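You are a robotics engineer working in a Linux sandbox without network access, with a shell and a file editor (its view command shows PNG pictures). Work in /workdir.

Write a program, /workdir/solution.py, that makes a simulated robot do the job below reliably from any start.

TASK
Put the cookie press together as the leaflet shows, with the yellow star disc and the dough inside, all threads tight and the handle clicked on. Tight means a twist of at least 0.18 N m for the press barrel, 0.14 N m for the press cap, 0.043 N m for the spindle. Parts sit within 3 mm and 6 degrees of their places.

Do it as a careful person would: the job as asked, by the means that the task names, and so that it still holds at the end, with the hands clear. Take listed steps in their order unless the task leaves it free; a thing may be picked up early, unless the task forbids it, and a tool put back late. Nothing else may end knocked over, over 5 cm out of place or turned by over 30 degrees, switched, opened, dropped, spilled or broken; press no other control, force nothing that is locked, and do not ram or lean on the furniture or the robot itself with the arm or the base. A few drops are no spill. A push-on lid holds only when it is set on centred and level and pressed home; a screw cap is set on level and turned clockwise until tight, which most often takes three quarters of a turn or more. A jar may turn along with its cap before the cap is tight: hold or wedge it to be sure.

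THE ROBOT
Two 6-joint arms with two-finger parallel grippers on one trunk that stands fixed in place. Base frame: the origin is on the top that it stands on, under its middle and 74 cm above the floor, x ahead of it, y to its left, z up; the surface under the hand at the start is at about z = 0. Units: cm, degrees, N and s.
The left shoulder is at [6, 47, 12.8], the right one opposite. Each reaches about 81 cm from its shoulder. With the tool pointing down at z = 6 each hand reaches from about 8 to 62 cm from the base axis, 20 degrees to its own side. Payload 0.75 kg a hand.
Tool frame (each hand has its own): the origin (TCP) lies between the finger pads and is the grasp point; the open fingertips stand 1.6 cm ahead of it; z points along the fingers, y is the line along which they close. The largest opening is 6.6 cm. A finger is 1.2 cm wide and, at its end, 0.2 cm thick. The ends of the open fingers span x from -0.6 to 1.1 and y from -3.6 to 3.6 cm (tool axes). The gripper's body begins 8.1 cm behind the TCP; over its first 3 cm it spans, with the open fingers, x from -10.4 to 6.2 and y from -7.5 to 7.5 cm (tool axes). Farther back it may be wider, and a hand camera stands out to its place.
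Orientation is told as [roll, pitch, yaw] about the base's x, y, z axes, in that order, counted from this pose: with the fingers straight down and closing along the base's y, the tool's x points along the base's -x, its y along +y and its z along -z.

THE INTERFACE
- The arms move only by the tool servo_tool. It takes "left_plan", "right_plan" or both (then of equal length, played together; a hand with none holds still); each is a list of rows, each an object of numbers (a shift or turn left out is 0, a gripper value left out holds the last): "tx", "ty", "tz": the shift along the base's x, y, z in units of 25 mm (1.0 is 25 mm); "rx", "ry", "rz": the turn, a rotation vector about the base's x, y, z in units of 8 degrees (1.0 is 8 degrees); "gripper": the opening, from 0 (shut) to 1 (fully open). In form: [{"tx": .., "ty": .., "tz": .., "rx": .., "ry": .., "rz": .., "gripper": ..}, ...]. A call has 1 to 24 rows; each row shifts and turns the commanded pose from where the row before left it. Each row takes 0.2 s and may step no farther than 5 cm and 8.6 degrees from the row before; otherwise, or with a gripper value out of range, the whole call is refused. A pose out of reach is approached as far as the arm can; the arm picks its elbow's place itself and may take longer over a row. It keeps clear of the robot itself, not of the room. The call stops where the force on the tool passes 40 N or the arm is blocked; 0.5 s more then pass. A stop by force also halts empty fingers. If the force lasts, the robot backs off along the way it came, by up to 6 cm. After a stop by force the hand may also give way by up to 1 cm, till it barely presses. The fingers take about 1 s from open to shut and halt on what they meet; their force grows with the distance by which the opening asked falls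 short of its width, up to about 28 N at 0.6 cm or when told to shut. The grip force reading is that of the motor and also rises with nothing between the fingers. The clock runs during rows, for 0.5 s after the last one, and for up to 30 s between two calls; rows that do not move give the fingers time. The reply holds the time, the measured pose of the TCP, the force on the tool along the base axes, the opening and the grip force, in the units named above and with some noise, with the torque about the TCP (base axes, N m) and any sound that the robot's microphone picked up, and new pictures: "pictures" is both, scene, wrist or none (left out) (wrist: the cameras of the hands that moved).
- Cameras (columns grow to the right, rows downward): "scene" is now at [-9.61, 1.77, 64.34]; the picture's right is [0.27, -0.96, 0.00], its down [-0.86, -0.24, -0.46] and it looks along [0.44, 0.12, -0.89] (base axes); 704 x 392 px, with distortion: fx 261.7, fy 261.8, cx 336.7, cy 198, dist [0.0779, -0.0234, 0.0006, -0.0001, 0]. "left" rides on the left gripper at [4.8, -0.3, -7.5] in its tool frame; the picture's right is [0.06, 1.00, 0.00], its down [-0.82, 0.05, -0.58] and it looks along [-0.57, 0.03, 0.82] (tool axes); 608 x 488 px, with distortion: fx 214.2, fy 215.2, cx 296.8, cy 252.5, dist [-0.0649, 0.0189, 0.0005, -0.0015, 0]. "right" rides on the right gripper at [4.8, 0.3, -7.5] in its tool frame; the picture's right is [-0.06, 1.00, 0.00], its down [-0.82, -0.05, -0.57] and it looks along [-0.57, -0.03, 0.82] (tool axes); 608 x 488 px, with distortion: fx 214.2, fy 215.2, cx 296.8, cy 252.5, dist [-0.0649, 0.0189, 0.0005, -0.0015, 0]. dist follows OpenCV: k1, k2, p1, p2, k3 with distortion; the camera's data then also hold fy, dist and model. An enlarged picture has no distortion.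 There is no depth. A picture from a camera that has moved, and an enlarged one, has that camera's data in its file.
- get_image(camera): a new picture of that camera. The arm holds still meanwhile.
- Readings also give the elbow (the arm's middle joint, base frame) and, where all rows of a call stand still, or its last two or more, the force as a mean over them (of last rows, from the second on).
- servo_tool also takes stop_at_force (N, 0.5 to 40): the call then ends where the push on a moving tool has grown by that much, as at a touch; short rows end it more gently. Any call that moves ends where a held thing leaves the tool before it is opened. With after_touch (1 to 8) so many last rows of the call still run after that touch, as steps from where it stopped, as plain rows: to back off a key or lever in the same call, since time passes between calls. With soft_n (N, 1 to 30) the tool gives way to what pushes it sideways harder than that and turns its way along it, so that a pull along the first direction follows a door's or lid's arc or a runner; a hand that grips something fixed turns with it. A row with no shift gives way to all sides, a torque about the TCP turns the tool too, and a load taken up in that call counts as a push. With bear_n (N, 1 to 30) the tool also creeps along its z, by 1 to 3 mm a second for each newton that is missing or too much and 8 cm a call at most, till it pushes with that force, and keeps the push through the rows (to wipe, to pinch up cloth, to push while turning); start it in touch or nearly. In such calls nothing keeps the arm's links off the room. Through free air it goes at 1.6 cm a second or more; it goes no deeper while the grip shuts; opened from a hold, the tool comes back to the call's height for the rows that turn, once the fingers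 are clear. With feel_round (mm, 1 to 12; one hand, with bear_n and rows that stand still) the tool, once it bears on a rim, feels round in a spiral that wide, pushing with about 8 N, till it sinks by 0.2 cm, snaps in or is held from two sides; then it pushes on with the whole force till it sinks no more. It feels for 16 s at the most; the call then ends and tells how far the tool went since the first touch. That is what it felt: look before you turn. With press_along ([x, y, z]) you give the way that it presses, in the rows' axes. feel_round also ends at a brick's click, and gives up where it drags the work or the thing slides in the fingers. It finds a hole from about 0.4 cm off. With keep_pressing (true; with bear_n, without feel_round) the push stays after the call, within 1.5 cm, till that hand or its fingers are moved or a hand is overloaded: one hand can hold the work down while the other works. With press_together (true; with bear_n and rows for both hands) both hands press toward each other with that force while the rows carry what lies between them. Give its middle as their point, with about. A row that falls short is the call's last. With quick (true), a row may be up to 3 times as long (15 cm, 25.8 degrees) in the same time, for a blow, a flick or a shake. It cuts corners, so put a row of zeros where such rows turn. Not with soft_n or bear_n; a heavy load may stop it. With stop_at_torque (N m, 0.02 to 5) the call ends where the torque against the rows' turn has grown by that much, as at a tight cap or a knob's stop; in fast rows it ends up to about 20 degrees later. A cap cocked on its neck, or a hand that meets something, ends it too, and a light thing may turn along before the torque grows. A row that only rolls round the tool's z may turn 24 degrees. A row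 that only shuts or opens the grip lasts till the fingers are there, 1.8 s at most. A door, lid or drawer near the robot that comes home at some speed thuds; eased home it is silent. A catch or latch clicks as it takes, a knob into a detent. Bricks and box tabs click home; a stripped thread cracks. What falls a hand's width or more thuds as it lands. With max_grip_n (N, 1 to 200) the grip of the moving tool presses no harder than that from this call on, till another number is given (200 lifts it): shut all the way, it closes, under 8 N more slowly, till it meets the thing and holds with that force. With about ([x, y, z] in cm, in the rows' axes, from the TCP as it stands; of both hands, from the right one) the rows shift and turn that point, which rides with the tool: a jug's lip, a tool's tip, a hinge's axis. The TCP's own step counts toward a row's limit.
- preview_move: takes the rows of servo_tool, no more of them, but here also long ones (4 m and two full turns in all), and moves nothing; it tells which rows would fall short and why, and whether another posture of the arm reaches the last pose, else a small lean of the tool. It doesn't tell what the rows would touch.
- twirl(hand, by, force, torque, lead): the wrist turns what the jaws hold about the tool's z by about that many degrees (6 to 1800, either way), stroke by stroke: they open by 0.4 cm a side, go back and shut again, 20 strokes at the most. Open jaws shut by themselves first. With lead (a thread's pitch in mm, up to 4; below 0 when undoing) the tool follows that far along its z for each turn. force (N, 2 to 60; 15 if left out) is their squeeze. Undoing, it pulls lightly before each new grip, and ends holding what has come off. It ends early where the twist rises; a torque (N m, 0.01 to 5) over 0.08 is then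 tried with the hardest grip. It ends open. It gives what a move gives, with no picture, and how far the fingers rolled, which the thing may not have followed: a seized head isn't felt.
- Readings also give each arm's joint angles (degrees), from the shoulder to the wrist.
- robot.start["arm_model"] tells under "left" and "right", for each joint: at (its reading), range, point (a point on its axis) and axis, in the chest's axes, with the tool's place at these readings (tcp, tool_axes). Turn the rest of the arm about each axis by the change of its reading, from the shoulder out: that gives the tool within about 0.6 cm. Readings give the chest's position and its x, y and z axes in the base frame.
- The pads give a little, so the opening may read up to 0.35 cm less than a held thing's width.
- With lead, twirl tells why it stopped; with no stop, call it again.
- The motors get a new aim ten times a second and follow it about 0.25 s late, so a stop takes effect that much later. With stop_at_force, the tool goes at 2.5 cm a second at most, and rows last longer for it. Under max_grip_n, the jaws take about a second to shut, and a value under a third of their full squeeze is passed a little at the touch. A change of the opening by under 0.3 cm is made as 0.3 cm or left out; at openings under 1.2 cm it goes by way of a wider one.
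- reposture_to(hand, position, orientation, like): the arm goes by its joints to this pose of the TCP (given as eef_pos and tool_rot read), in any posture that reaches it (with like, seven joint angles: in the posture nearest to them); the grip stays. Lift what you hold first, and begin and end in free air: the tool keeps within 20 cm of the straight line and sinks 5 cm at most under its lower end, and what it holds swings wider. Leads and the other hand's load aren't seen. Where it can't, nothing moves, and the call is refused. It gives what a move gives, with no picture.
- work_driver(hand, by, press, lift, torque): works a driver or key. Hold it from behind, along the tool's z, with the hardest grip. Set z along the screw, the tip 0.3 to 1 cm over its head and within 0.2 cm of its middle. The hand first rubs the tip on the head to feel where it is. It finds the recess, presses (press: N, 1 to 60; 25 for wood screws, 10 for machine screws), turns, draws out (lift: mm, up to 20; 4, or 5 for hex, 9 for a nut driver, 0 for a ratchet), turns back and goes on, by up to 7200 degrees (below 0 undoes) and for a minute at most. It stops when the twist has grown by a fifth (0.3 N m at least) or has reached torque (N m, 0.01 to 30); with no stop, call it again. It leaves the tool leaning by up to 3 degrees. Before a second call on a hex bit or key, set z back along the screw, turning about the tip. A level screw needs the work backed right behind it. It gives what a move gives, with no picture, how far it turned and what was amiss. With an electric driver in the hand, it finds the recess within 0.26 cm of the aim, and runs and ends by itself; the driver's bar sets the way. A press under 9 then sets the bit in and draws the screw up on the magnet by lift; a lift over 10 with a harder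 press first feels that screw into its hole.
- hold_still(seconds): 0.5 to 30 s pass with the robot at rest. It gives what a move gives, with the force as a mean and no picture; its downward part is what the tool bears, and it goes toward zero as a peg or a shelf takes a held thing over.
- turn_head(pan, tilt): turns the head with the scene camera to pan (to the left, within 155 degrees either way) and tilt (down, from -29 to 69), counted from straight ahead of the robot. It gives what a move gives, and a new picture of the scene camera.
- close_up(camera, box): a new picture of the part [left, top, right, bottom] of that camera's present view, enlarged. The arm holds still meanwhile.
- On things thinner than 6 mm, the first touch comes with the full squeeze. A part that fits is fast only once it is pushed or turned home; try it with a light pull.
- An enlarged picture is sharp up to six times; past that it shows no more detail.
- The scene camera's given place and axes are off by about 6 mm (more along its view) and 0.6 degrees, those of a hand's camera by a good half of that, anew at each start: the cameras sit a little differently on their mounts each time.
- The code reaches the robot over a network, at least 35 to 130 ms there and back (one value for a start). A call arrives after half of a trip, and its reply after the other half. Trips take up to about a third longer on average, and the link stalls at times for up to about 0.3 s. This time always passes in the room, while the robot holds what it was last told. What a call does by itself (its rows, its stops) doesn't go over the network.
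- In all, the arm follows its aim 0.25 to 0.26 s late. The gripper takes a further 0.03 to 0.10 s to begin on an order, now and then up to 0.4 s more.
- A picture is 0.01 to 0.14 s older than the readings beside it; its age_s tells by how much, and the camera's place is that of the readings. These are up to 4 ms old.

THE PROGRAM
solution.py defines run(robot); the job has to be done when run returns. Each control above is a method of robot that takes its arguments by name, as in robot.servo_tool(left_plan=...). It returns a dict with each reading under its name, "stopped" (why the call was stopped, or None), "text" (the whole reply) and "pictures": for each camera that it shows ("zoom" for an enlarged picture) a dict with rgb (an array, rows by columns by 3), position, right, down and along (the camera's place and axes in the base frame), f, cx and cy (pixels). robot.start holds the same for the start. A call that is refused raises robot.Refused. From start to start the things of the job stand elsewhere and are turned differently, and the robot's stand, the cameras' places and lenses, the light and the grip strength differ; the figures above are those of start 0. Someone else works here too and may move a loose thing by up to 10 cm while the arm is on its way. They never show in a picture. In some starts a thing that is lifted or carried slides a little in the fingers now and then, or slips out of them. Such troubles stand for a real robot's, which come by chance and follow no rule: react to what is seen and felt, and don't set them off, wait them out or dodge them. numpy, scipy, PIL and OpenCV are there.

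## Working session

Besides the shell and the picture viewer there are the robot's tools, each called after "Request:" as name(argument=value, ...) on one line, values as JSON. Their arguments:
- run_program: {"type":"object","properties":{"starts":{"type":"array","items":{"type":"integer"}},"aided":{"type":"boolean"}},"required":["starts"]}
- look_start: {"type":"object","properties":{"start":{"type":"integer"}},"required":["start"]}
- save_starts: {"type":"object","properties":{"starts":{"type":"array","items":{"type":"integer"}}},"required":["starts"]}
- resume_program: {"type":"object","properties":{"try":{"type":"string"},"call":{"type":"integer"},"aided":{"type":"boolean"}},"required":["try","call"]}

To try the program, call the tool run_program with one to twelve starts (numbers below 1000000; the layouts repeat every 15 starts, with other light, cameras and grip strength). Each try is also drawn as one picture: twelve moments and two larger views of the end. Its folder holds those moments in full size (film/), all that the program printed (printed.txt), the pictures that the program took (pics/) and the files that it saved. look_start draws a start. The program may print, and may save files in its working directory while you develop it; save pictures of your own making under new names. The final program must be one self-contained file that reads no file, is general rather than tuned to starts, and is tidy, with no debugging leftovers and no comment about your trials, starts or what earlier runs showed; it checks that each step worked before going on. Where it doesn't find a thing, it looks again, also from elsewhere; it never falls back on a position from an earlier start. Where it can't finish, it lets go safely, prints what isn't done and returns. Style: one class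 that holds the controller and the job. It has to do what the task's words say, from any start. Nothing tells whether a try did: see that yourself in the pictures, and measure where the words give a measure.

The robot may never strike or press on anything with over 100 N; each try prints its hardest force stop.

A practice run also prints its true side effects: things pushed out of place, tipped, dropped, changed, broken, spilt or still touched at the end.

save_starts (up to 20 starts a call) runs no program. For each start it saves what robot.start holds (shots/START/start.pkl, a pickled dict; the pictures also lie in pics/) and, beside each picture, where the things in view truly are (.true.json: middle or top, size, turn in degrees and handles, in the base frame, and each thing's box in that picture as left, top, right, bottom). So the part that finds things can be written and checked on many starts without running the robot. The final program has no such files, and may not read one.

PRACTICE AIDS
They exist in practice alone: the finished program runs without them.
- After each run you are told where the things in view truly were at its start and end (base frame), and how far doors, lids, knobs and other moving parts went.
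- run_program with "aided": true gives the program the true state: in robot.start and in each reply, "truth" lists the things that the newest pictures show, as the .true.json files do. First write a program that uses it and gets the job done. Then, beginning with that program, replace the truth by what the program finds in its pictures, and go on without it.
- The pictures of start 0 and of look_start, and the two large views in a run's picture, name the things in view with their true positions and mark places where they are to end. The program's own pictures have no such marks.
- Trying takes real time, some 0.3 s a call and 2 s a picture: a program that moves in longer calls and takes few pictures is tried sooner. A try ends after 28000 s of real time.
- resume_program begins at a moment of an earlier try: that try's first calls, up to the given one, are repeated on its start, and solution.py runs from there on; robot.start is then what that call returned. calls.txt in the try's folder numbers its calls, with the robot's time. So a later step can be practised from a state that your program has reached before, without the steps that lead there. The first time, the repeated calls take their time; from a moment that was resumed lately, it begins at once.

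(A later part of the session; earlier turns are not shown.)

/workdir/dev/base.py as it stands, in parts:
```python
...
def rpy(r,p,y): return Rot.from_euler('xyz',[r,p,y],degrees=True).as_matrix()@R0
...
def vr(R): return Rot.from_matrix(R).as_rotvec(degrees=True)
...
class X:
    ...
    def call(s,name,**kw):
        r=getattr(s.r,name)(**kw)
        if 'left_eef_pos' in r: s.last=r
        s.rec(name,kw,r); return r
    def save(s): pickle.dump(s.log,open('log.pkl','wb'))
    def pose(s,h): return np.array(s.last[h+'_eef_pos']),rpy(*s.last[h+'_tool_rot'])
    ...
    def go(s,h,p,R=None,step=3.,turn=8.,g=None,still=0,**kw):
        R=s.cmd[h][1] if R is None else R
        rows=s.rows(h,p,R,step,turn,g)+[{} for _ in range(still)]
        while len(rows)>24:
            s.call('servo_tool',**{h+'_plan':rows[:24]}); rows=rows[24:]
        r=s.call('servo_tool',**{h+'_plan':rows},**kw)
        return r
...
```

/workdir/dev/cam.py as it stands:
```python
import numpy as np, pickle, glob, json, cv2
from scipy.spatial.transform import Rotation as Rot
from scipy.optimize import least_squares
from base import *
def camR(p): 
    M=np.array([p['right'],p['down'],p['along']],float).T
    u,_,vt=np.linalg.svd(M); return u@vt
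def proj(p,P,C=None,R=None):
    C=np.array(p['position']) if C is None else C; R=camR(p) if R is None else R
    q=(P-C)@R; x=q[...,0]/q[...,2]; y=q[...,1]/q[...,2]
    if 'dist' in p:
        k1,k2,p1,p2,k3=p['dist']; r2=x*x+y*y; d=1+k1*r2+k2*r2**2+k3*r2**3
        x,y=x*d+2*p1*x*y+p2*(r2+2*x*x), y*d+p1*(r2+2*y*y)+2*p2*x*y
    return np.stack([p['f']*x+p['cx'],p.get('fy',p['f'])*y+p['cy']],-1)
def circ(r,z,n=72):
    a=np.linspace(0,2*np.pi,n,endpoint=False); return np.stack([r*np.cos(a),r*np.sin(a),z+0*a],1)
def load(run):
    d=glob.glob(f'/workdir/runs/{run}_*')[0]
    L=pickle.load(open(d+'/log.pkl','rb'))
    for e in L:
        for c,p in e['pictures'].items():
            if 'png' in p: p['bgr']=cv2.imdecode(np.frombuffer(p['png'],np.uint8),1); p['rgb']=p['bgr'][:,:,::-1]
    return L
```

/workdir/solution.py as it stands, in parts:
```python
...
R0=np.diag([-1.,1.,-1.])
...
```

```bash
cd /workdir/dev; cat > kin.py <<'EOF'
from base import *
JI=[0,1,3,4,5,6]
class Kin:
    def __init__(s,m,chest=(0,0,12.8)):
        s.ax=np.array(m['axis'])[JI]; s.ax/=np.linalg.norm(s.ax,axis=1)[:,None]; s.pt=np.array(m['point'])[JI]+chest
        s.q0=np.array(m['at'])[JI]; s.p0=np.array(m['tcp'])+chest; u,_,vt=np.linalg.svd(np.array(m['tool_axes']).T); s.R0=u@vt
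        s.lim=np.array(m['range'])[JI]
    def fk(s,q,full=False):
        R=np.eye(3); t=np.zeros(3); P=[];A=[]
        for a,p,d in zip(s.ax,s.pt,q-s.q0):
            P.append(R@p+t); A.append(R@a); Rj=cv2.Rodrigues(a*np.radians(d))[0]; t=R@(p-Rj@p)+t; R=R@Rj
        return (R@s.p0+t,R@s.R0,np.array(P),np.array(A)) if full else (R@s.p0+t,R@s.R0)
    def jac(s,q):
        p,R,P,A=s.fk(q,True); return np.vstack([np.cross(A,p-P).T*np.pi/180,A.T])
    def ik(s,p,R,q):
        q=np.array(q,float)
        for i in range(30):
            p1,R1=s.fk(q); e=np.r_[p-p1,vr(R@R1.T)]
            if np.abs(e).max()<1e-4: break
            J=s.jac(q); d=np.linalg.solve(J.T@J+1e-5*np.eye(6),J.T@e); q+=d*min(1,25/np.abs(d).max())
        return q
EOF
python3 -c "
from cam import *; from kin import *
L=load('003')
for h in('left','right'):
    K=Kin(L[0]['arm_model'][h]); qp=K.q0
    for e in L[1:]:
        if h+'_plan' not in e['kw']: continue
        q=np.array(e[h+'_joint angles'])[JI]; qm=K.ik(np.array(e[h+'_eef_pos']),rpy(*e[h+'_tool_rot']),q); qc=K.ik(*e['cmd'][h],q)
        J=K.jac(q); tau=(J[:3].T@np.array(e[h+'_contact_force'])/100*180/np.pi+J[3:].T@np.array(e[h+'_wrist_torque']))
        print(h[0],'move',np.round(qc-qp,0),'c-m',qc-qm,'tau',tau, 'ik-read %.2f'%np.abs(qm-q).max()); qp=qc
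"
```

```text
l move [ 32.  -3.  18.   0. -16. -58.] c-m [ 0.98  0.35  0.3  -0.7  -0.83  0.6 ] tau [-0.09 -0.94 -1.82 -0.19 -0.19  0.03] ik-read 0.04
l move [ 21.  11.   1.   0. -12.  21.] c-m [ 0.61  0.6  -0.45 -0.68 -0.39  0.77] tau [ 0.01  0.02  1.81 -0.03  1.44 -0.02] ik-read 0.06
l move [-0. -0.  0.  0.  0. 45.] c-m [ 0.07  0.51 -0.38 -0.03 -0.23  0.18] tau [-0.1   0.01  1.44 -0.15  0.69 -0.03] ik-read 0.07
l move [12.  5. -6.  0.  0. 57.] c-m [-0.57  0.06 -0.51  0.74 -0.29 -0.85] tau [-0.04  0.51  2.53  0.02  1.26  0.01] ik-read 0.07
l move [   0.    0.   -0.   -0.    0. -135.] c-m [ 0.29  0.11 -0.58 -0.73 -0.39  0.07] tau [0.19 0.82 2.83 0.15 1.2  0.01] ik-read 0.05
l move [ -4.  16. -16.   0.   1.  41.] c-m [-0.04  0.53 -0.85 -0.45  0.05  0.47] tau [ 0.03  0.96  3.83 -0.05  2.05 -0.02] ik-read 0.05
l move [  0.  -2. -13.   0.  15.  -0.] c-m [ 0.08 -0.82 -1.02 -0.45  0.18  0.46] tau [ 0.2   2.14  1.52  0.09 -0.25 -0.02] ik-read 0.07
l move [ -0.   2.  13.  -0. -15.   0.] c-m [ 0.08  0.67 -0.05 -0.43 -0.35  0.47] tau [ 0.03 -1.77 -1.89 -0.02 -0.26 -0.01] ik-read 0.06
l move [-0. -0.  0.  0.  0. 30.] c-m [ 0.06  0.54 -0.49  0.02  0.05 -0.04] tau [-0.33 -0.62  0.59 -0.08  0.71 -0.01] ik-read 0.08
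l move [  0.  -0.   0.  -0.  -0. -60.] c-m [ 0.08  0.19 -0.45 -0.46 -0.27  0.09] tau [ 0.19 -0.28  1.    0.1   1.07  0.05] ik-read 0.09
l move [  0.  -0.   0.  -0.  -0. -50.] c-m [ 0.26 -0.17  0.08 -0.71 -1.24 -0.07] tau [-0.23  0.25  2.72 -0.06  1.79  0.01] ik-read 0.04
l move [-0.  0. -0.  0.  0. 80.] c-m [ 0.25 -0.13 -0.46 -0.44  0.01  0.55] tau [ 0.15  0.19 -0.76  0.02 -0.81 -0.06] ik-read 0.12
l move [-0. -0.  0.  0. -0. 90.] c-m [-0.15 -0.15 -0.6   0.54 -0.12 -0.08] tau [ 0.26 -0.2  -1.67 -0.04 -0.9  -0.06] ik-read 0.11
l move [ 0. -0.  0. -0. -0. 50.] c-m [-0.34 -0.22  0.05  0.74 -1.17 -0.01] tau [-0.09  1.11  3.75 -0.18  2.   -0.03] ik-read 0.08
l move [   0.    0.   -0.   -0.    0. -120.] c-m [-0.1  -0.26 -0.5  -0.11  0.16 -0.37] tau [ 0.17 -0.05 -1.28  0.05 -0.7   0.  ] ik-read 0.07
l move [  5.  14. -25.  -0.  11. -15.] c-m [ 0.09  0.6  -1.59 -0.15  0.74 -0.11] tau [-0.48  1.16  4.26 -0.22  2.86  0.02] ik-read 0.06
l move [-13. -38.  64.  23. -51.  62.] c-m [-0.56  0.05 -0.23  1.39 -0.23 -1.15] tau [-0.27 -0.04 -3.28  0.13 -1.64 -0.1 ] ik-read 0.14
l move [  4.   3. -13. -23.  35. -71.] c-m [ 0.74  0.44 -0.72 -0.87 -0.31  0.61] tau [-0.18  1.29  2.44  0.04  0.53  0.09] ik-read 0.09
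l move [ 26. -13.  12.   0.   1.  26.] c-m [ 0.47  0.15  0.14 -0.41 -0.17  0.59] tau [-0.19 -0.24 -3.11 -0.04 -2.17  0.01] ik-read 0.08
l move [ -8.  -9.   3.  -0.   6. -48.] c-m [ 0.12  0.19  0.44 -0.57 -0.64  0.02] tau [ 0.   -0.4  -2.98  0.17 -1.84  0.05] ik-read 0.06
l move [-36.  33. -31.  -0.  -2. -16.] c-m [ 0.29  0.64 -0.69 -0.74 -0.47  0.66] tau [-0.05  0.68  3.23  0.03  1.58  0.02] ik-read 0.09
l move [-32. -22.   6.  -0.  17. -32.] c-m [ 0.68 -1.03  0.06 -0.78 -0.7   0.65] tau [ 0.24  1.51  1.49  0.29 -0.48  0.01] ik-read 0.07
r move [ 20. -26.  16.   0.   9. -40.] c-m [ 0.46 -0.19  0.3  -0.55  0.08 -0.07] tau [-0.16 -0.27 -2.67 -0.   -1.72  0.04] ik-read 0.06
r move [ 37.  11.  -1.   0. -10.   7.] c-m [ 0.54  0.75 -0.67 -0.53 -0.18  0.3 ] tau [-0.05  0.57  2.65 -0.11  1.58  0.03] ik-read 0.10
r move [  9.  17. -17.   0.   0.   9.] c-m [ 0.71  0.46 -0.91 -0.46  0.24  0.66] tau [-0.22  0.84  3.48 -0.1   1.65 -0.01] ik-read 0.07
r move [-0. -0.  0.  0. -0. 45.] c-m [ 0.11  0.24 -0.49  0.15  0.09  0.3 ] tau [ 0.3   0.54  2.07  0.05  1.   -0.05] ik-read 0.08
r move [  0.   0.  -0.  -0.  -0. -90.] c-m [ 0.38 -0.12 -0.02 -0.8  -0.52  0.16] tau [ 0.05  0.02  1.21 -0.06  1.    0.02] ik-read 0.09
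r move [  5.  18. -24.   0.   6.  50.] c-m [ 0.22  0.09 -0.33 -0.35  0.01  0.22] tau [-0.1   1.37  3.96  0.03  2.25  0.01] ik-read 0.07
r move [  0.  -0.   0.  -0.  -0. -80.] c-m [ 0.31 -0.47  0.28 -0.68 -0.72 -0.09] tau [ 0.15 -0.43  0.42  0.02  0.69  0.02] ik-read 0.04
r move [-0.  0. -0.  0.  0. 80.] c-m [ 0.3  -0.49  0.04 -0.44  0.2   0.4 ] tau [ 0.05 -0.56 -1.49 -0.06 -0.98 -0.01] ik-read 0.10
r move [-0. -0.  0.  0. -0. 90.] c-m [-0.21 -0.42 -0.08  0.76 -0.51  0.19] tau [-0.26  1.15  3.05 -0.15  1.66  0.02] ik-read 0.06
r move [  0.   0.  -0.  -0.   0. -70.] c-m [-0.13 -0.47 -0.17  0.08 -0.06 -0.33] tau [-0.47  0.6   0.81 -0.31  0.11  0.04] ik-read 0.08
r move [  2.  16. -13.  -0.  -2. -18.] c-m [ 0.39  0.58 -1.63 -0.35  0.44 -0.19] tau [ 0.17  1.16  4.23 -0.03  3.38  0.03] ik-read 0.04
r move [  0.   1. -14.  -0.  12.  -0.] c-m [ 0.41  0.24 -1.18 -0.36  0.74 -0.15] tau [-0.16  2.15  4.74 -0.14  3.55  0.07] ik-read 0.12
r move [  3. -48.  69.   0. -21.   3.] c-m [ 0.24 -0.69  0.43 -0.31 -0.22  0.2 ] tau [-0.09 -0.06 -2.95  0.03 -1.59 -0.02] ik-read 0.10
r move [ -5. -15.  12.  -0.   3. -25.] c-m [ 0.72  0.02  0.45 -0.47 -0.2   0.88] tau [-0.16 -0.49 -2.88 -0.16 -1.7   0.06] ik-read 0.07
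```

```bash
cd /workdir; cat dev/base.py > solution.py; cat >> solution.py <<'EOF'
def run(robot):
    x=X(robot); h='left'
    def sh(tag):
        p,R=x.pose(h); print(tag,'t%.1f'%x.last['time_s'],'p',p,'dp',p-x.cmd[h][0],'dr',vr(R@x.cmd[h][1].T),'F',x.last[h+'_contact_force'])
    x.go(h,(25,30,22),rpy(0,0,-90))
    x.go(h,(20,2,12),rpy(0,0,-90)); sh('arrive')
    for i in range(4): x.go(h,x.cmd[h][0],still=2); sh('still')
    x.call('hold_still',seconds=3); sh('hold')
    x.go(h,x.cmd[h][0],still=20); sh('still20')
    for ax in range(3):
        for st in (.1,.1,.1,.1,-.1,-.1,-.1,-.1,.3,-.3):
            d=np.zeros(3); d[ax]=st; x.go(h,x.cmd[h][0]+d); sh('xyz'[ax]+'%+.1f'%st)
    x.go(h,(20,2,20)); sh('up')
    for i in range(3): x.go(h,x.cmd[h][0],still=2); sh('still')
    x.go(h,(20,2,12),step=0.4); sh('down slow')
    for i in range(3): x.go(h,x.cmd[h][0],still=2); sh('still')
    x.save()
EOF
```

```text
(no output)
```

Request:
run_program(starts=[0], aided=true)

```text
start 0: the program ran to its end; ended at 55 s after 46 calls; force stops 0; side effects: none; picture: runs/005_start0/film.png
truly, at the start (base frame, cm): press foot ring middle [16.3, 6.3, 1.4], turned -105.0 degrees; star disc middle [-0.5, 21.3, 2.4], turned -69.0 degrees; dough log middle [11.2, 30.2, 3.6], turned -85.0 degrees; piston middle [19.3, -5.3, 1.4], turned -88.0 degrees; press barrel middle [19.2, 19.3, 2.5], turned -171.0 degrees; press cap middle [4.5, -26.0, 1.3], turned -122.0 degrees; spindle middle [18.4, -12.6, 5.8], turned -94.0 degrees; press handle middle [30.5, -0.5, 1.2], turned -127.0 degrees; dough saucer middle [20.5, 33.0, 0.4], turned -90.0 degrees; leaflet middle [47.1, -15.8, 13.3], turned -90.0 degrees; flower disc middle [-0.6, 29.1, 2.4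], turned -89.0 degrees; spindle block middle [18.4, -12.6, 1.8], turned -94.0 degrees
truly, at the end (base frame, cm): press foot ring middle [16.3, 6.3, 1.4], turned -105.0 degrees; star disc middle [-0.5, 21.3, 2.4], turned -69.0 degrees; dough log middle [11.2, 30.2, 3.6], turned -85.0 degrees; piston middle [19.3, -5.3, 1.4], turned -88.0 degrees; press barrel middle [19.2, 19.3, 2.5], turned -171.0 degrees; press cap middle [4.5, -26.0, 1.3], turned -122.0 degrees; spindle middle [18.4, -12.6, 5.8], turned -94.0 degrees; press handle middle [30.5, -0.5, 1.2], turned -127.0 degrees; spindle block middle [18.4, -12.6, 1.8], turned -94.0 degrees; ribbon disc middle [-0.3, 13.5, 2.4], turned -49.0 degrees; disc board middle [-0.5, 21.3, 1.1], turned -89.0 degrees; leaflet middle [47.1, -15.8, 13.3], turned -90.0 degrees; dough saucer middle [20.5, 33.0, 0.4], turned -90.0 degrees; flower disc middle [-0.6, 29.1, 2.4], turned -89.0 degrees
] dr [0.2 0.5 0.1] F [3.0, -6.2, 3.2]
y+0.1 t29.0 p [20.03  2.34 11.5 ] dp [ 0.03  0.04 -0.5 ] dr [0.4 0.6 0.1] F [3.0, -8.6, 2.9]
y+0.1 t29.8 p [20.01  2.46 11.37] dp [ 0.01  0.06 -0.63] dr [0.6 0.7 0.1] F [3.5, -11.6, 2.1]
y-0.1 t30.6 p [20.01  2.46 11.37] dp [ 0.01  0.16 -0.63] dr [0.6 0.7 0.1] F [2.1, -4.0, 0.3]
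y-0.1 t31.4 p [20.01  2.46 11.37] dp [ 0.01  0.26 -0.63] dr [0.6 0.7 0.1] F [-1.1, 3.0, -2.2]
y-0.1 t32.1 p [20.01  2.46 11.37] dp [ 0.01  0.36 -0.63] dr [0.6 0.7 0.1] F [-0.2, 1.4, -2.5]
y-0.1 t32.9 p [20.01  2.46 11.39] dp [ 0.01  0.46 -0.61] dr [0.6 0.7 0.1] F [-3.2, 9.8, -3.4]
y+0.3 t33.7 p [20.01  2.46 11.39] dp [ 0.01  0.16 -0.61] dr [0.6 0.7 0.1] F [1.5, -5.6, 0.1]
y-0.3 t34.5 p [20.03  2.38 11.48] dp [ 0.03  0.38 -0.52] dr [0.4 0.6 0.1] F [-2.8, 11.2, -4.4]
z+0.1 t35.2 p [19.98  2.33 11.57] dp [-0.02  0.33 -0.53] dr [0.4 0.6 0.1] F [-2.9, 10.3, -2.9]
z+0.1 t36.0 p [19.98  2.33 11.62] dp [-0.02  0.33 -0.58] dr [0.4 0.6 0.1] F [-1.5, 7.3, -3.1]
z+0.1 t36.8 p [19.95  2.39 11.63] dp [-0.05  0.39 -0.67] dr [0.6 0.7 0.1] F [-2.5, 7.6, -3.7]
z+0.1 t37.5 p [19.95  2.39 11.75] dp [-0.05  0.39 -0.65] dr [0.7 0.7 0.1] F [-2.5, 8.3, -4.3]
z-0.1 t38.3 p [19.95  2.39 11.75] dp [-0.05  0.39 -0.55] dr [0.7 0.7 0.1] F [-1.6, 7.1, -3.0]
z-0.1 t39.1 p [19.95  2.39 11.75] dp [-0.05  0.39 -0.45] dr [0.7 0.7 0.1] F [-0.9, 4.7, -0.4]
z-0.1 t39.8 p [19.97  2.32 11.74] dp [-0.03  0.32 -0.36] dr [0.5 0.6 0.1] F [-0.6, 2.5, 0.7]
z-0.1 t40.6 p [20.02  2.22 11.74] dp [ 0.02  0.22 -0.26] dr [0.3 0.5 0.1] F [0.7, -2.0, 1.8]
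z+0.3 t41.4 p [19.99  2.31 11.78] dp [-0.01  0.31 -0.52] dr [0.5 0.6 0.1] F [-3.3, 10.9, -4.0]
z-0.3 t42.2 p [20.01  2.23 11.76] dp [ 0.01  0.23 -0.24] dr [0.2 0.5 0.1] F [-0.7, 4.1, 0.4]
up t43.3 p [20.01  1.98 18.74] dp [ 0.01 -0.02 -1.26] dr [1.1  0.8  0.01] F [-1.2, 4.7, -4.5]
still t44.5 p [19.99  1.97 18.82] dp [-0.01 -0.03 -1.18] dr [1.1  0.8  0.01] F [-1.4, 4.2, -6.2]
still t45.7 p [19.99  1.96 18.82] dp [-0.01 -0.04 -1.18] dr [1.1  0.8  0.01] F [-1.9, 4.4, -6.3]
still t46.9 p [19.99  1.96 18.82] dp [-0.01 -0.04 -1.18] dr [1.1  0.8  0.01] F [-1.7, 5.0, -5.4]
down slow t51.5 p [20.02  2.06 11.94] dp [ 0.02  0.06 -0.06] dr [-0.1  0.4  0.2] F [1.3, -4.2, 4.2]
still t52.7 p [20.02  2.06 11.94] dp [ 0.02  0.06 -0.06] dr [-0.1  0.4  0.2] F [1.8, -4.3, 3.3]
still t53.8 p [20.02  2.06 11.94] dp [ 0.02  0.06 -0.06] dr [-0.1  0.4  0.2] F [1.8, -4.6, 5.0]
still t55.0 p [20.02  2.06 11.94] dp [ 0.02  0.06 -0.06] dr [-0.1  0.4  0.2] F [0.8, -5.4, 4.5]
```

```bash
cd /workdir/dev; cat > a5.py <<'EOF'
from cam import *; from kin import *
import sys
L=load(sys.argv[1]); h='left'
K=Kin(L[0]['arm_model'][h]); qp=K.q0; qmp=qp
for e in L[2:]:
    q=np.array(e[h+'_joint angles'])[JI]; qm=K.ik(np.array(e[h+'_eef_pos']),rpy(*e[h+'_tool_rot']),q); qc=K.ik(*e['cmd'][h],q)
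    J=K.jac(q); tau=(J[:3].T@np.array(e[h+'_contact_force'])/100*180/np.pi+J[3:].T@np.array(e[h+'_wrist_torque']))
    print(e['cmd'][h][0],'dc',(qc-qp)[:5],'dm',(qm-qmp)[:5],'c-m',(qc-qm)[:5],'tau',np.round(tau[:5],1)); qp=qc; qmp=qm
EOF
python3 a5.py 005 | sed 's/  */ /g'
```

```text
[20. 2. 12.] dc [ 62.5 40.69 -16.44 0.1 -25.05] dm [ 62.27 40.34 -15.08 0.49 -25.62] c-m [ 0.23 0.35 -1.36 -0.39 0.58] tau [ 0. 1.3 4.2 -0. 2.6]
[20. 2. 12.] dc [ 0. 0. -0. -0. 0.] dm [ 0. 0.16 -0.23 0.03 -0.02] c-m [ 0.23 0.19 -1.13 -0.43 0.6 ] tau [-0.5 1. 3.9 -0.2 2.4]
[20. 2. 12.] dc [0. 0. 0. 0. 0.] dm [0. 0. 0. 0. 0.] c-m [ 0.23 0.19 -1.13 -0.43 0.6 ] tau [-0.2 1.4 4.3 -0.1 2.6]
[20. 2. 12.] dc [0. 0. 0. 0. 0.] dm [0. 0. 0. 0. 0.] c-m [ 0.23 0.19 -1.13 -0.43 0.6 ] tau [0.2 1.5 4.4 0.1 2.5]
[20. 2. 12.] dc [0. 0. 0. 0. 0.] dm [0. 0. 0. 0. 0.] c-m [ 0.23 0.19 -1.13 -0.43 0.6 ] tau [0. 1.2 4.2 0. 2.5]
[20. 2. 12.] dc [0. 0. 0. 0. 0.] dm [0. 0. 0. 0. 0.] c-m [ 0.23 0.19 -1.13 -0.43 0.6 ] tau [ 0. 0.6 3.9 -0. 2.6]
[20. 2. 12.] dc [0. 0. 0. 0. 0.] dm [0. 0. 0. 0. 0.] c-m [ 0.23 0.19 -1.13 -0.43 0.6 ] tau [0. 1.1 4.1 0. 2.5]
[20.1 2. 12. ] dc [-0.12 0.06 -0.1 -0. 0.04] dm [-0. 0.04 -0.07 -0. 0.03] c-m [ 0.12 0.21 -1.16 -0.43 0.6 ] tau [-0. 1.2 4. -0. 2.4]
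[20.2 2. 12. ] dc [-0.12 0.06 -0.1 -0. 0.04] dm [-0. 0.02 -0.23 -0. 0.21] c-m [ 0. 0.25 -1.02 -0.43 0.43] tau [0.4 1.7 4.5 0.2 2.5]
[20.3 2. 12. ] dc [-0.12 0.06 -0.1 -0. 0.04] dm [-0.04 -0. 0. -0. -0. ] c-m [-0.08 0.31 -1.12 -0.42 0.47] tau [0.3 0.8 2.6 0.1 1.6]
[20.4 2. 12. ] dc [-0.12 0.06 -0.1 -0. 0.04] dm [-0.17 0.09 -0.14 -0. 0.05] c-m [-0.02 0.28 -1.08 -0.42 0.45] tau [0.1 1.1 4.1 0.1 2.5]
[20.3 2. 12. ] dc [ 0.12 -0.06 0.1 0. -0.04] dm [0. 0. 0. 0. 0.] c-m [ 0.1 0.22 -0.98 -0.42 0.42] tau [-0. 0.8 2.6 -0. 1.5]
[20.2 2. 12. ] dc [ 0.12 -0.06 0.1 0. -0.04] dm [0. 0. 0. 0. 0.] c-m [ 0.21 0.16 -0.88 -0.42 0.38] tau [0.4 1. 2.8 0.1 1.6]
[20.1 2. 12. ] dc [ 0.12 -0.06 0.1 0. -0.04] dm [0. 0. 0. 0. 0.] c-m [ 0.33 0.1 -0.78 -0.42 0.34] tau [0.1 0.2 0.9 0.1 0.5]
[20. 2. 12.] dc [ 0.12 -0.06 0.1 0. -0.04] dm [ 0.05 0.01 -0.02 0. 0.01] c-m [ 0.39 0.02 -0.67 -0.42 0.3 ] tau [-0.1 -0.2 0.5 -0. 0.4]
[20.3 2. 12. ] dc [-0.35 0.18 -0.29 -0. 0.11] dm [-0. -0.02 0.03 -0. -0.01] c-m [ 0.05 0.23 -0.99 -0.42 0.42] tau [-0.1 0.4 2.6 -0. 1.7]
[20. 2. 12.] dc [ 0.35 -0.18 0.29 0. -0.11] dm [ 0.05 -0. 0.02 0. -0.02] c-m [ 0.35 0.05 -0.72 -0.42 0.33] tau [ 0.1 -0.7 -0.5 -0. 0. ]
[20. 2.1 12. ] dc [-0.04 -0.19 0.31 -0. -0.12] dm [ 0.01 -0.01 0.01 0. -0. ] c-m [ 0.3 -0.14 -0.42 -0.42 0.22] tau [ 0.2 -0.9 -0.7 0.1 -0. ]
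[20. 2.2 12. ] dc [-0.04 -0.19 0.31 -0. -0.11] dm [ 0. 0. 0.01 0. -0.02] c-m [ 0.26 -0.34 -0.13 -0.42 0.12] tau [-0.5 -1.3 -2.5 -0.2 -1.1]
[20. 2.3 12. ] dc [-0.04 -0.19 0.3 -0. -0.11] dm [-0.02 0.01 0.29 0.04 -0.08] c-m [ 0.24 -0.54 -0.11 -0.46 0.09] tau [-0.1 -1.2 -3. -0. -1.6]
[20. 2.4 12. ] dc [-0.04 -0.19 0.3 -0. -0.11] dm [-0.04 -0.03 0.3 0.04 -0.05] c-m [ 0.24 -0.7 -0.11 -0.5 0.03] tau [ 0. -0.9 -3.6 0.1 -2.2]
[20. 2.3 12. ] dc [ 0.04 0.19 -0.3 0. 0.11] dm [0. 0. 0. 0. 0.] c-m [ 0.28 -0.51 -0.42 -0.5 0.15] tau [-0.3 -0.2 -1.3 -0.2 -0.9]
[20. 2.2 12. ] dc [ 0.04 0.19 -0.3 0. 0.11] dm [0. 0. 0. 0. 0.] c-m [ 0.31 -0.32 -0.72 -0.5 0.26] tau [0.1 0.9 1.3 0.1 0.5]
[20. 2.1 12. ] dc [ 0.04 0.19 -0.31 0. 0.11] dm [0. 0. 0. 0. 0.] c-m [ 0.35 -0.13 -1.03 -0.5 0.37] tau [-0.1 1. 0.9 -0. 0.1]
[20. 2. 12.] dc [ 0.04 0.19 -0.31 0. 0.12] dm [-0. -0.01 -0.03 -0. 0.03] c-m [ 0.39 0.07 -1.31 -0.5 0.45] tau [0.1 1.5 3.5 0. 1.8]
[20. 2.3 12. ] dc [-0.11 -0.57 0.92 -0. -0.34] dm [0. 0. 0. 0. 0.] c-m [ 0.28 -0.5 -0.39 -0.5 0.11] tau [ 0.1 -0.1 -1.5 0. -1.1]
[20. 2. 12.] dc [ 0.11 0.57 -0.92 0. 0.34] dm [ 0.02 -0.03 -0.13 -0.04 -0.06] c-m [ 0.37 0.1 -1.18 -0.46 0.52] tau [-0.3 2. 4.1 -0.2 2.1]
[20. 2. 12.1] dc [ 0. -0.04 -0.13 0. 0.17] dm [ 0.08 0.03 -0.22 0. 0.19] c-m [ 0.29 0.04 -1.09 -0.46 0.5 ] tau [-0.1 1.2 3.4 -0.1 1.9]
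[20. 2. 12.2] dc [-0. -0.04 -0.13 0. 0.17] dm [ 0. -0.02 -0.06 -0. 0.08] c-m [ 0.29 0.02 -1.16 -0.46 0.58] tau [-0.4 1.3 2.6 -0.2 1.2]
[20. 2. 12.3] dc [-0. -0.04 -0.13 0. 0.17] dm [-0. 0.02 -0.05 0.04 0.25] c-m [ 0.29 -0.04 -1.25 -0.5 0.5 ] tau [0.1 1.6 3. 0. 1.4]
[20. 2. 12.4] dc [ 0. -0.04 -0.13 0. 0.17] dm [ 0.01 0.02 -0.26 -0.03 0.34] c-m [ 0.28 -0.09 -1.12 -0.47 0.34] tau [-0. 1.9 3.3 -0. 1.5]
[20. 2. 12.3] dc [ 0. 0.04 0.13 -0. -0.17] dm [0. 0. 0. 0. 0.] c-m [ 0.28 -0.05 -0.99 -0.47 0.17] tau [-0.3 1.5 2.8 -0.1 1.4]
[20. 2. 12.2] dc [ 0. 0.04 0.13 -0. -0.17] dm [0. 0. 0. 0. 0.] c-m [ 0.28 -0.02 -0.86 -0.47 -0.01] tau [-0.2 0.5 1.6 -0.1 1.2]
[20. 2. 12.1] dc [ 0. 0.04 0.13 -0. -0.17] dm [ 0.02 -0. 0.02 -0.04 -0.24] c-m [ 0.26 0.03 -0.75 -0.43 0.06] tau [-0.1 -0.1 0.7 -0. 0.7]
[20. 2. 12.] dc [ 0. 0.04 0.13 -0. -0.17] dm [-0.01 0.07 -0.11 -0.04 -0.18] c-m [ 0.27 -0. -0.51 -0.39 0.07] tau [-0. -0.6 -0.8 -0. -0.2]
[20. 2. 12.3] dc [-0. -0.12 -0.4 0. 0.51] dm [-0.01 -0.05 0.01 0.04 0.27] c-m [ 0.28 -0.06 -0.91 -0.43 0.32] tau [-0.1 1.7 3.9 -0. 2. ]
[20. 2. 12.] dc [ 0. 0.12 0.4 -0. -0.51] dm [ 0.01 -0.05 0.11 -0. -0.38] c-m [ 0.27 0.1 -0.63 -0.43 0.19] tau [-0.2 0.1 1.2 -0.1 1.1]
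[20. 2. 20.] dc [ 0. -1.15 -13.54 0. 14.68] dm [ 0.08 -0.08 -13.28 0.01 14.31] c-m [ 0.19 -0.97 -0.88 -0.43 0.57] tau [-0.1 1.6 2.1 -0.1 0.7]
[20. 2. 20.] dc [-0. 0. -0. -0. 0.] dm [ 0.03 0.01 -0.18 0. 0.16] c-m [ 0.16 -0.99 -0.71 -0.43 0.41] tau [0. 2.4 2.4 0. 0.6]
[20. 2. 20.] dc [0. 0. 0. 0. 0.] dm [ 0. 0.02 -0.04 0. 0.01] c-m [ 0.16 -1.01 -0.67 -0.43 0.39] tau [0.2 2.4 2.5 0.1 0.7]
[20. 2. 20.] dc [0. 0. 0. 0. 0.] dm [0. 0. 0. 0. 0.] c-m [ 0.16 -1.01 -0.67 -0.43 0.39] tau [0.1 2. 2.3 0. 0.8]
[20. 2. 12.] dc [ -0. 1.15 13.54 -0. -14.68] dm [ -0.06 0.08 13.08 -0.02 -14.42] c-m [ 0.22 0.06 -0.22 -0.42 0.13] tau [ 0. -1.8 -2.1 0.1 -0.6]
[20. 2. 12.] dc [0. 0. 0. 0. 0.] dm [0. 0. 0. 0. 0.] c-m [ 0.22 0.06 -0.22 -0.42 0.13] tau [-0.2 -1.3 -1.9 -0.1 -0.6]
[20. 2. 12.] dc [0. 0. 0. 0. 0.] dm [0. 0. 0. 0. 0.] c-m [ 0.22 0.06 -0.22 -0.42 0.13] tau [-0.1 -2.2 -2.5 -0. -0.7]
[20. 2. 12.] dc [0. 0. 0. 0. 0.] dm [0. 0. 0. 0. 0.] c-m [ 0.22 0.06 -0.22 -0.42 0.13] tau [ 0.4 -1.9 -2.5 0.2 -0.8]
```

```bash
cd /workdir/dev; cat > exp.py <<'EOF'
import numpy as np, pickle, cv2
from types import SimpleNamespace as NS
from scipy.spatial.transform import Rotation as Rot
np.set_printoptions(precision=2,suppress=True,linewidth=160)
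DOWN=np.diag([-1.,1.,-1.]); JI=[0,1,3,4,5,6]; UP=np.array([0,0,1.])
def turn(v): return cv2.Rodrigues(np.radians(np.asarray(v,float)))[0]
def turn_of(R): return Rot.from_matrix(R).as_rotvec(degrees=True)
def rpy(*a): return Rot.from_euler('xyz',a,degrees=True).as_matrix()@DOWN
def down(yaw): return rpy(0,0,yaw)
BAND=np.array([.35,.9,.8,.9,.45,.6])
OFF={'left':[-0.25,-0.19,0.12,-0.33,0.26,-1.6],'right':[0.95,0.14,-0.06,-1.07,-0.94,-1.39]}
class X:
    def __init__(s,robot):
        s.r=robot; s.last=robot.start; s.log=[]; s.arm={}; s.T={}
        AM=robot.start.get('arm_model') or ARM_MODEL
        for h in('left','right'):
            m=AM[h]; ax=np.array(m['axis'])[JI]; u,_,vt=np.linalg.svd(np.array(m['tool_axes']).T); ch=np.array([0,0,12.8])
            s.arm[h]=NS(ax=ax/np.linalg.norm(ax,axis=1)[:,None],pt=np.array(m['point'])[JI]+ch,q0=np.array(m['at'])[JI],p0=np.array(m['tcp'])+ch,R0=u@vt,off=np.array(OFF[h]))
            s.resync(h)
        s.rec('start',{},robot.start)
    def resync(s,h):
        a=s.arm[h]; a.c=s.q(h); a.lag=np.array([-BAND/2,BAND/2]); a.goal=s.pose(h)
    def rec(s,name,kw,r):
        d={k:v for k,v in r.items() if k!='pictures'}; d['pictures']={}
        for c,p in (r.get('pictures') or {}).items():
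            d['pictures'][c]={k:v for k,v in p.items() if k!='rgb'}; d['pictures'][c]['png']=cv2.imencode('.png',np.ascontiguousarray(p['rgb'][:,:,::-1]))[1].tobytes()
        for t in r.get('truth') or []: s.T[t['name']]=t
        d['name']=name; d['kw']=kw; s.log.append(d)
    def call(s,name,**kw):
        r=getattr(s.r,name)(**kw)
        if 'left_eef_pos' in r: s.last=r
        s.rec(name,kw,r)
        known=('time_s','left_','right_','chest','head pan','left joints','right joints')
        ex=[l for l in r['text'].split('\n') if l.strip() and not l.startswith(known) and 'times; it has' not in l]
        if ex or r.get('stopped'): print('  #%d %s:'%(len(s.log)-1,name),r.get('stopped'),' | '.join(ex)[:600])
        return r
    def save(s): pickle.dump(s.log,open('log.pkl','wb'))
    def fk(s,h,q,full=False):
        a=s.arm[h]; R=np.eye(3); t=np.zeros(3); P=[];A=[]
        for ax,p,d in zip(a.ax,a.pt,q-a.q0):
            P.append(R@p+t); A.append(R@ax); Rj=turn(ax*d); t=R@(p-Rj@p)+t; R=R@Rj
        return (R@a.p0+t,R@a.R0,np.array(P),np.array(A)) if full else (R@a.p0+t,R@a.R0)
    def ik(s,h,p,R,q):
        q=np.array(q,float)
        for i in range(40):
            p1,R1,P,A=s.fk(h,q,True); e=np.r_[p-p1,turn_of(R@R1.T)]
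            if np.abs(e).max()<1e-3: return q
            J=np.vstack([np.cross(A,p1-P).T*np.pi/180,A.T]); d=np.linalg.solve(J.T@J+1e-4*np.eye(6),J.T@e); q+=d*min(1,25/np.abs(d).max())
        raise RuntimeError('ik %s'%p)
    def q(s,h): return s.ik(h,np.array(s.last[h+'_eef_pos']),rpy(*s.last[h+'_tool_rot']),np.array(s.last[h+'_joint angles'])[JI])
    def pose(s,h): return s.fk(h,s.q(h)+s.arm[h].off)
    def rows(s,h,c):
        a=s.arm[h]; p0,Ra=s.fk(h,a.c); p1,Rb=s.fk(h,c); d=p1-p0; w=turn_of(Rb@Ra.T); a.c=c
        n=int(max(np.linalg.norm(d)/4.8,np.linalg.norm(w)/8.5))+1
        return [dict(zip(('tx','ty','tz','rx','ry','rz'),map(float,[*(d/n/2.5),*(w/n/8)]))) for _ in range(n)]
    def play(s,h,rows,**kw):
        a=s.arm[h]; q0=s.q(h); pic=kw.pop('pictures',None)
        while rows:
            r=s.call('servo_tool',**{h+'_plan':rows[:24]},**kw,**({'pictures':pic} if pic and len(rows)<=24 else {})); rows=rows[24:]
            if r['stopped']: s.resync(h); return r
        return r
    def go(s,h,p=None,R=None,step=3.,tstep=7.,g=None,learn=True,**kw):
        a=s.arm[h]; p0,Ra=a.goal; p=p0 if p is None else np.asarray(p,float); R=Ra if R is None else R
        w=turn_of(R@Ra.T); n=int(max(np.linalg.norm(p-p0)/step,np.linalg.norm(w)/tstep))+1
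        m0=q=s.q(h); rows=[]; way=np.zeros(6); lag=a.c-q
        for k in range(1,n+1):
            qn=s.ik(h,p0+(p-p0)*k/n,turn(w*k/n)@Ra,q+a.off)-a.off; d=qn-q
            mv=np.abs(d)>0.03; way=np.where(mv,np.sign(d),way); q=np.where(mv,qn,q)
            lag=np.where(way>0,a.lag[1],np.where(way<0,a.lag[0],lag))
            rows+=s.rows(h,q+lag)
        if g is not None: rows[0]['gripper']=g
        a.goal=(p,R)
        r=s.play(h,rows,**kw)
        if not r['stopped'] and learn:
            m=s.q(h); lag=a.c-m
            for j in range(6):
                if way[j]:
                    i=int(way[j]>0); moved=(m[j]-m0[j])*way[j]>0.03 or abs(m[j]-m0[j])>1
                    new=lag[j]+(0 if moved else way[j]*BAND[j]*0.15)
                    if moved: a.lag[1-i,j]=new-way[j]*BAND[j]*0.7
                    a.lag[i,j]=new
        return r
    def err(s,h):
        p,R=s.pose(h); g=s.arm[h].goal; return p-g[0],turn_of(R@g[1].T)
    def settle(s,h,p=None,R=None,tol=0.06,n=8,**kw):
        s.go(h,p,R,**kw)
        for i in range(n):
            e,w=s.err(h)
            if np.linalg.norm(e)<tol and np.linalg.norm(w)<tol*8: break
            s.go(h)
        print('  settle',h,s.arm[h].goal[0],'n',i,*s.err(h))
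    def grip(s,h,g,force=None,**kw):
        if force: kw['max_grip_n']=force
        r=s.play(h,[{'gripper':g},{}],**kw); print('  grip',g,r[h+'_gripper_width'],r[h+'_grip_force']); return r
    def show(s,h,tag=''):
        p,R=s.pose(h); r=s.last
        print(tag,'#%d'%(len(s.log)-1),h,'p',p,'e',*s.err(h),'j6 %.1f'%s.q(h)[5],'F',r[h+'_contact_force'],'T',r[h+'_wrist_torque'],'w',r[h+'_gripper_width'],r[h+'_grip_force'])
    def truth(s,*names,cam='scene'):
        r=s.call('get_image',camera=cam)
        for t in r['truth']:
            if any(n in t['name'] for n in names): print('   ',t['name'],t['centre'],'yaw',t['yaw'],'tilt',t['tilt'],{k:v for k,v in t.items() if k not in('name','centre','size','yaw','tilt','foot_top_z')} or '')
    def at(s,n): return np.array(s.T[n]['centre'],float)
    def zoom(s,cam,P,size):
        p=s.call('get_image',camera=cam)['pictures'][cam]
        q=(np.array(P)-p['position'])@np.array([p['right'],p['down'],p['along']]).T
        x,y=q[:2]/q[2]; r2=x*x+y*y; d=1+p['dist'][0]*r2+p['dist'][1]*r2*r2
        u,v=p['f']*x*d+p['cx'],p['f']*y*d+p['cy']; h=size/2*p['f']/q[2]; H,W=p['rgb'].shape[:2]
        return s.call('close_up',camera=cam,box=[int(b) for b in (max(0,u-h),max(0,v-h),min(W,u+h),min(H,v+h))])
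def run(robot):
    x=X(robot)
    try: job(x)
    finally: x.save()
EOF
python3 - <<'EOF'
import pickle
s=pickle.load(open('/workdir/shots/0/start.pkl','rb'))
open('/workdir/dev/exp.py','a').write('ARM_MODEL='+repr(s['arm_model'])+'\n')
EOF
cd /workdir; cat dev/exp.py > solution.py; cat >> solution.py <<'EOF'
def job(x):
    h='left'; d=x.at('star disc'); ring=x.at('press foot ring')
    x.go(h,(20,28,20),down(-90))
    x.go(h,(d[0],d[1],9),down(-180+1)); x.settle(h,(d[0],d[1],6)); x.zoom(h,d,12)
    x.settle(h,(d[0],d[1],2.2+1.6),step=0.7); x.zoom(h,d,10)
    x.grip(h,0,15); x.show(h); x.truth('star')
    x.go(h,(d[0],d[1],10)); x.truth('star'); x.show(h); x.zoom(h,x.pose(h)[0]-1.4*UP,8)
    x.go(h,(ring[0],ring[1],10),down(-80)); x.settle(h,(ring[0],ring[1],6)); x.truth('star'); x.zoom(h,ring+UP,10)
    x.settle(h,(ring[0],ring[1],4.45),step=0.5); x.truth('star','ring'); x.zoom(h,ring+UP,10)
    x.grip(h,0.9); x.truth('star','ring')
    x.go(h,(ring[0],ring[1],10),g=1); x.zoom(h,ring,10)
    # barrel
    b=x.at('press barrel'); a=np.array([np.cos(np.radians(9)),np.sin(np.radians(9)),0])
    x.go(h,(b[0],b[1],14),down(-20)); x.zoom(h,b,16)
EOF
```

```text
(no output)
```

Request:
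run_program(starts=[0], aided=true)

```text
start 0: the program ran to its end; ended at 49 s after 63 calls; force stops 0; side effects: none; picture: runs/006_start0/film.png
truly, at the start (base frame, cm): press foot ring middle [16.3, 6.3, 1.4], turned -105.0 degrees; star disc middle [-0.5, 21.3, 2.4], turned -69.0 degrees; dough log middle [11.2, 30.2, 3.6], turned -85.0 degrees; piston middle [19.3, -5.3, 1.4], turned -88.0 degrees; press barrel middle [19.2, 19.3, 2.5], turned -171.0 degrees; press cap middle [4.5, -26.0, 1.3], turned -122.0 degrees; spindle middle [18.4, -12.6, 5.8], turned -94.0 degrees; press handle middle [30.5, -0.5, 1.2], turned -127.0 degrees; dough saucer middle [20.5, 33.0, 0.4], turned -90.0 degrees; leaflet middle [47.1, -15.8, 13.3], turned -90.0 degrees; flower disc middle [-0.6, 29.1, 2.4], turned -89.0 degrees; spindle block middle [18.4, -12.6, 1.8], turned -94.0 degrees
truly, at the end (base frame, cm): press foot ring middle [16.3, 6.3, 1.4], turned -105.0 degrees; star disc middle [16.4, 6.2, 1.6], turned 31.0 degrees; dough log middle [11.2, 30.2, 3.6], turned -85.0 degrees; piston middle [19.3, -5.3, 1.4], turned -88.0 degrees; press barrel middle [19.2, 19.3, 2.5], turned -171.0 degrees; press cap middle [4.5, -26.0, 1.3], turned -122.0 degrees; spindle middle [18.4, -12.6, 5.8], turned -94.0 degrees; press handle middle [30.5, -0.5, 1.2], turned -127.0 degrees; dough saucer middle [20.5, 33.0, 0.4], turned -90.0 degrees; ribbon disc middle [-0.3, 13.5, 2.4], turned -49.0 degrees; disc board middle [-0.5, 21.3, 1.1], turned -89.0 degrees; flower disc middle [-0.6, 29.1, 2.4], turned -89.0 degrees; leaflet middle [47.1, -15.8, 13.3], turned -90.0 degrees; spindle block middle [18.4, -12.6, 1.8], turned -94.0 degrees
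  settle left [-0.5 21.3  6. ] n 7 [-0.1  -0.05 -0.01] [-0.11  0.28 -0.14]
  #12 get_image: None taken
  settle left [-0.5 21.3  3.8] n 7 [ 0.09  0.01 -0.02] [ 0.02 -0.19 -0.16]
  #23 get_image: None taken
  grip 0 4.8 13.9
 #25 left p [-0.41 21.31  3.83] e [0.09 0.01 0.03] [ 0.13 -0.49 -0.26] j6 -72.9 F [0.8, 3.3, 0.0] T [-0.23, 0.1, 0.04] w 4.8 13.9
  #26 get_image: None taken
    star disc [-0.5, 21.4, 2.4] yaw -69.0 tilt 0 
  #28 get_image: None taken
    star disc [-0.6, 21.4, 8.4] yaw -69.0 tilt 0 
 #28 left p [-0.53 21.3   9.82] e [-0.03  0.   -0.18] [-0.1  -0.14  0.1 ] j6 -72.8 F [-0.7, -0.5, -6.9] T [-0.22, -0.06, -0.09] w 4.8 13.7
  #29 get_image: None taken
  settle left [16.3  6.3  6. ] n 7 [ 0.24 -0.    0.25] [-0.08 -0.1   0.3 ]
  #41 get_image: None taken
    star disc [16.6, 6.1, 4.8] yaw 31.0 tilt 0 
  #42 get_image: None taken
  settle left [16.3   6.3   4.45] n 7 [0.13 0.01 0.05] [-0.06 -0.2   0.39]
  #53 get_image: None taken
    press foot ring [16.3, 6.3, 1.4] yaw -105.0 tilt 0 
    star disc [16.4, 6.1, 3.0] yaw 31.0 tilt 0 
  #54 get_image: None taken
  grip 0.9 5.91 0.0
  #57 get_image: None taken
    press foot ring [16.3, 6.3, 1.4] yaw -105.0 tilt 0 
    star disc [16.4, 6.2, 1.6] yaw 31.0 tilt 0 
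  #59 get_image: None taken
  #62 get_image: None taken
```

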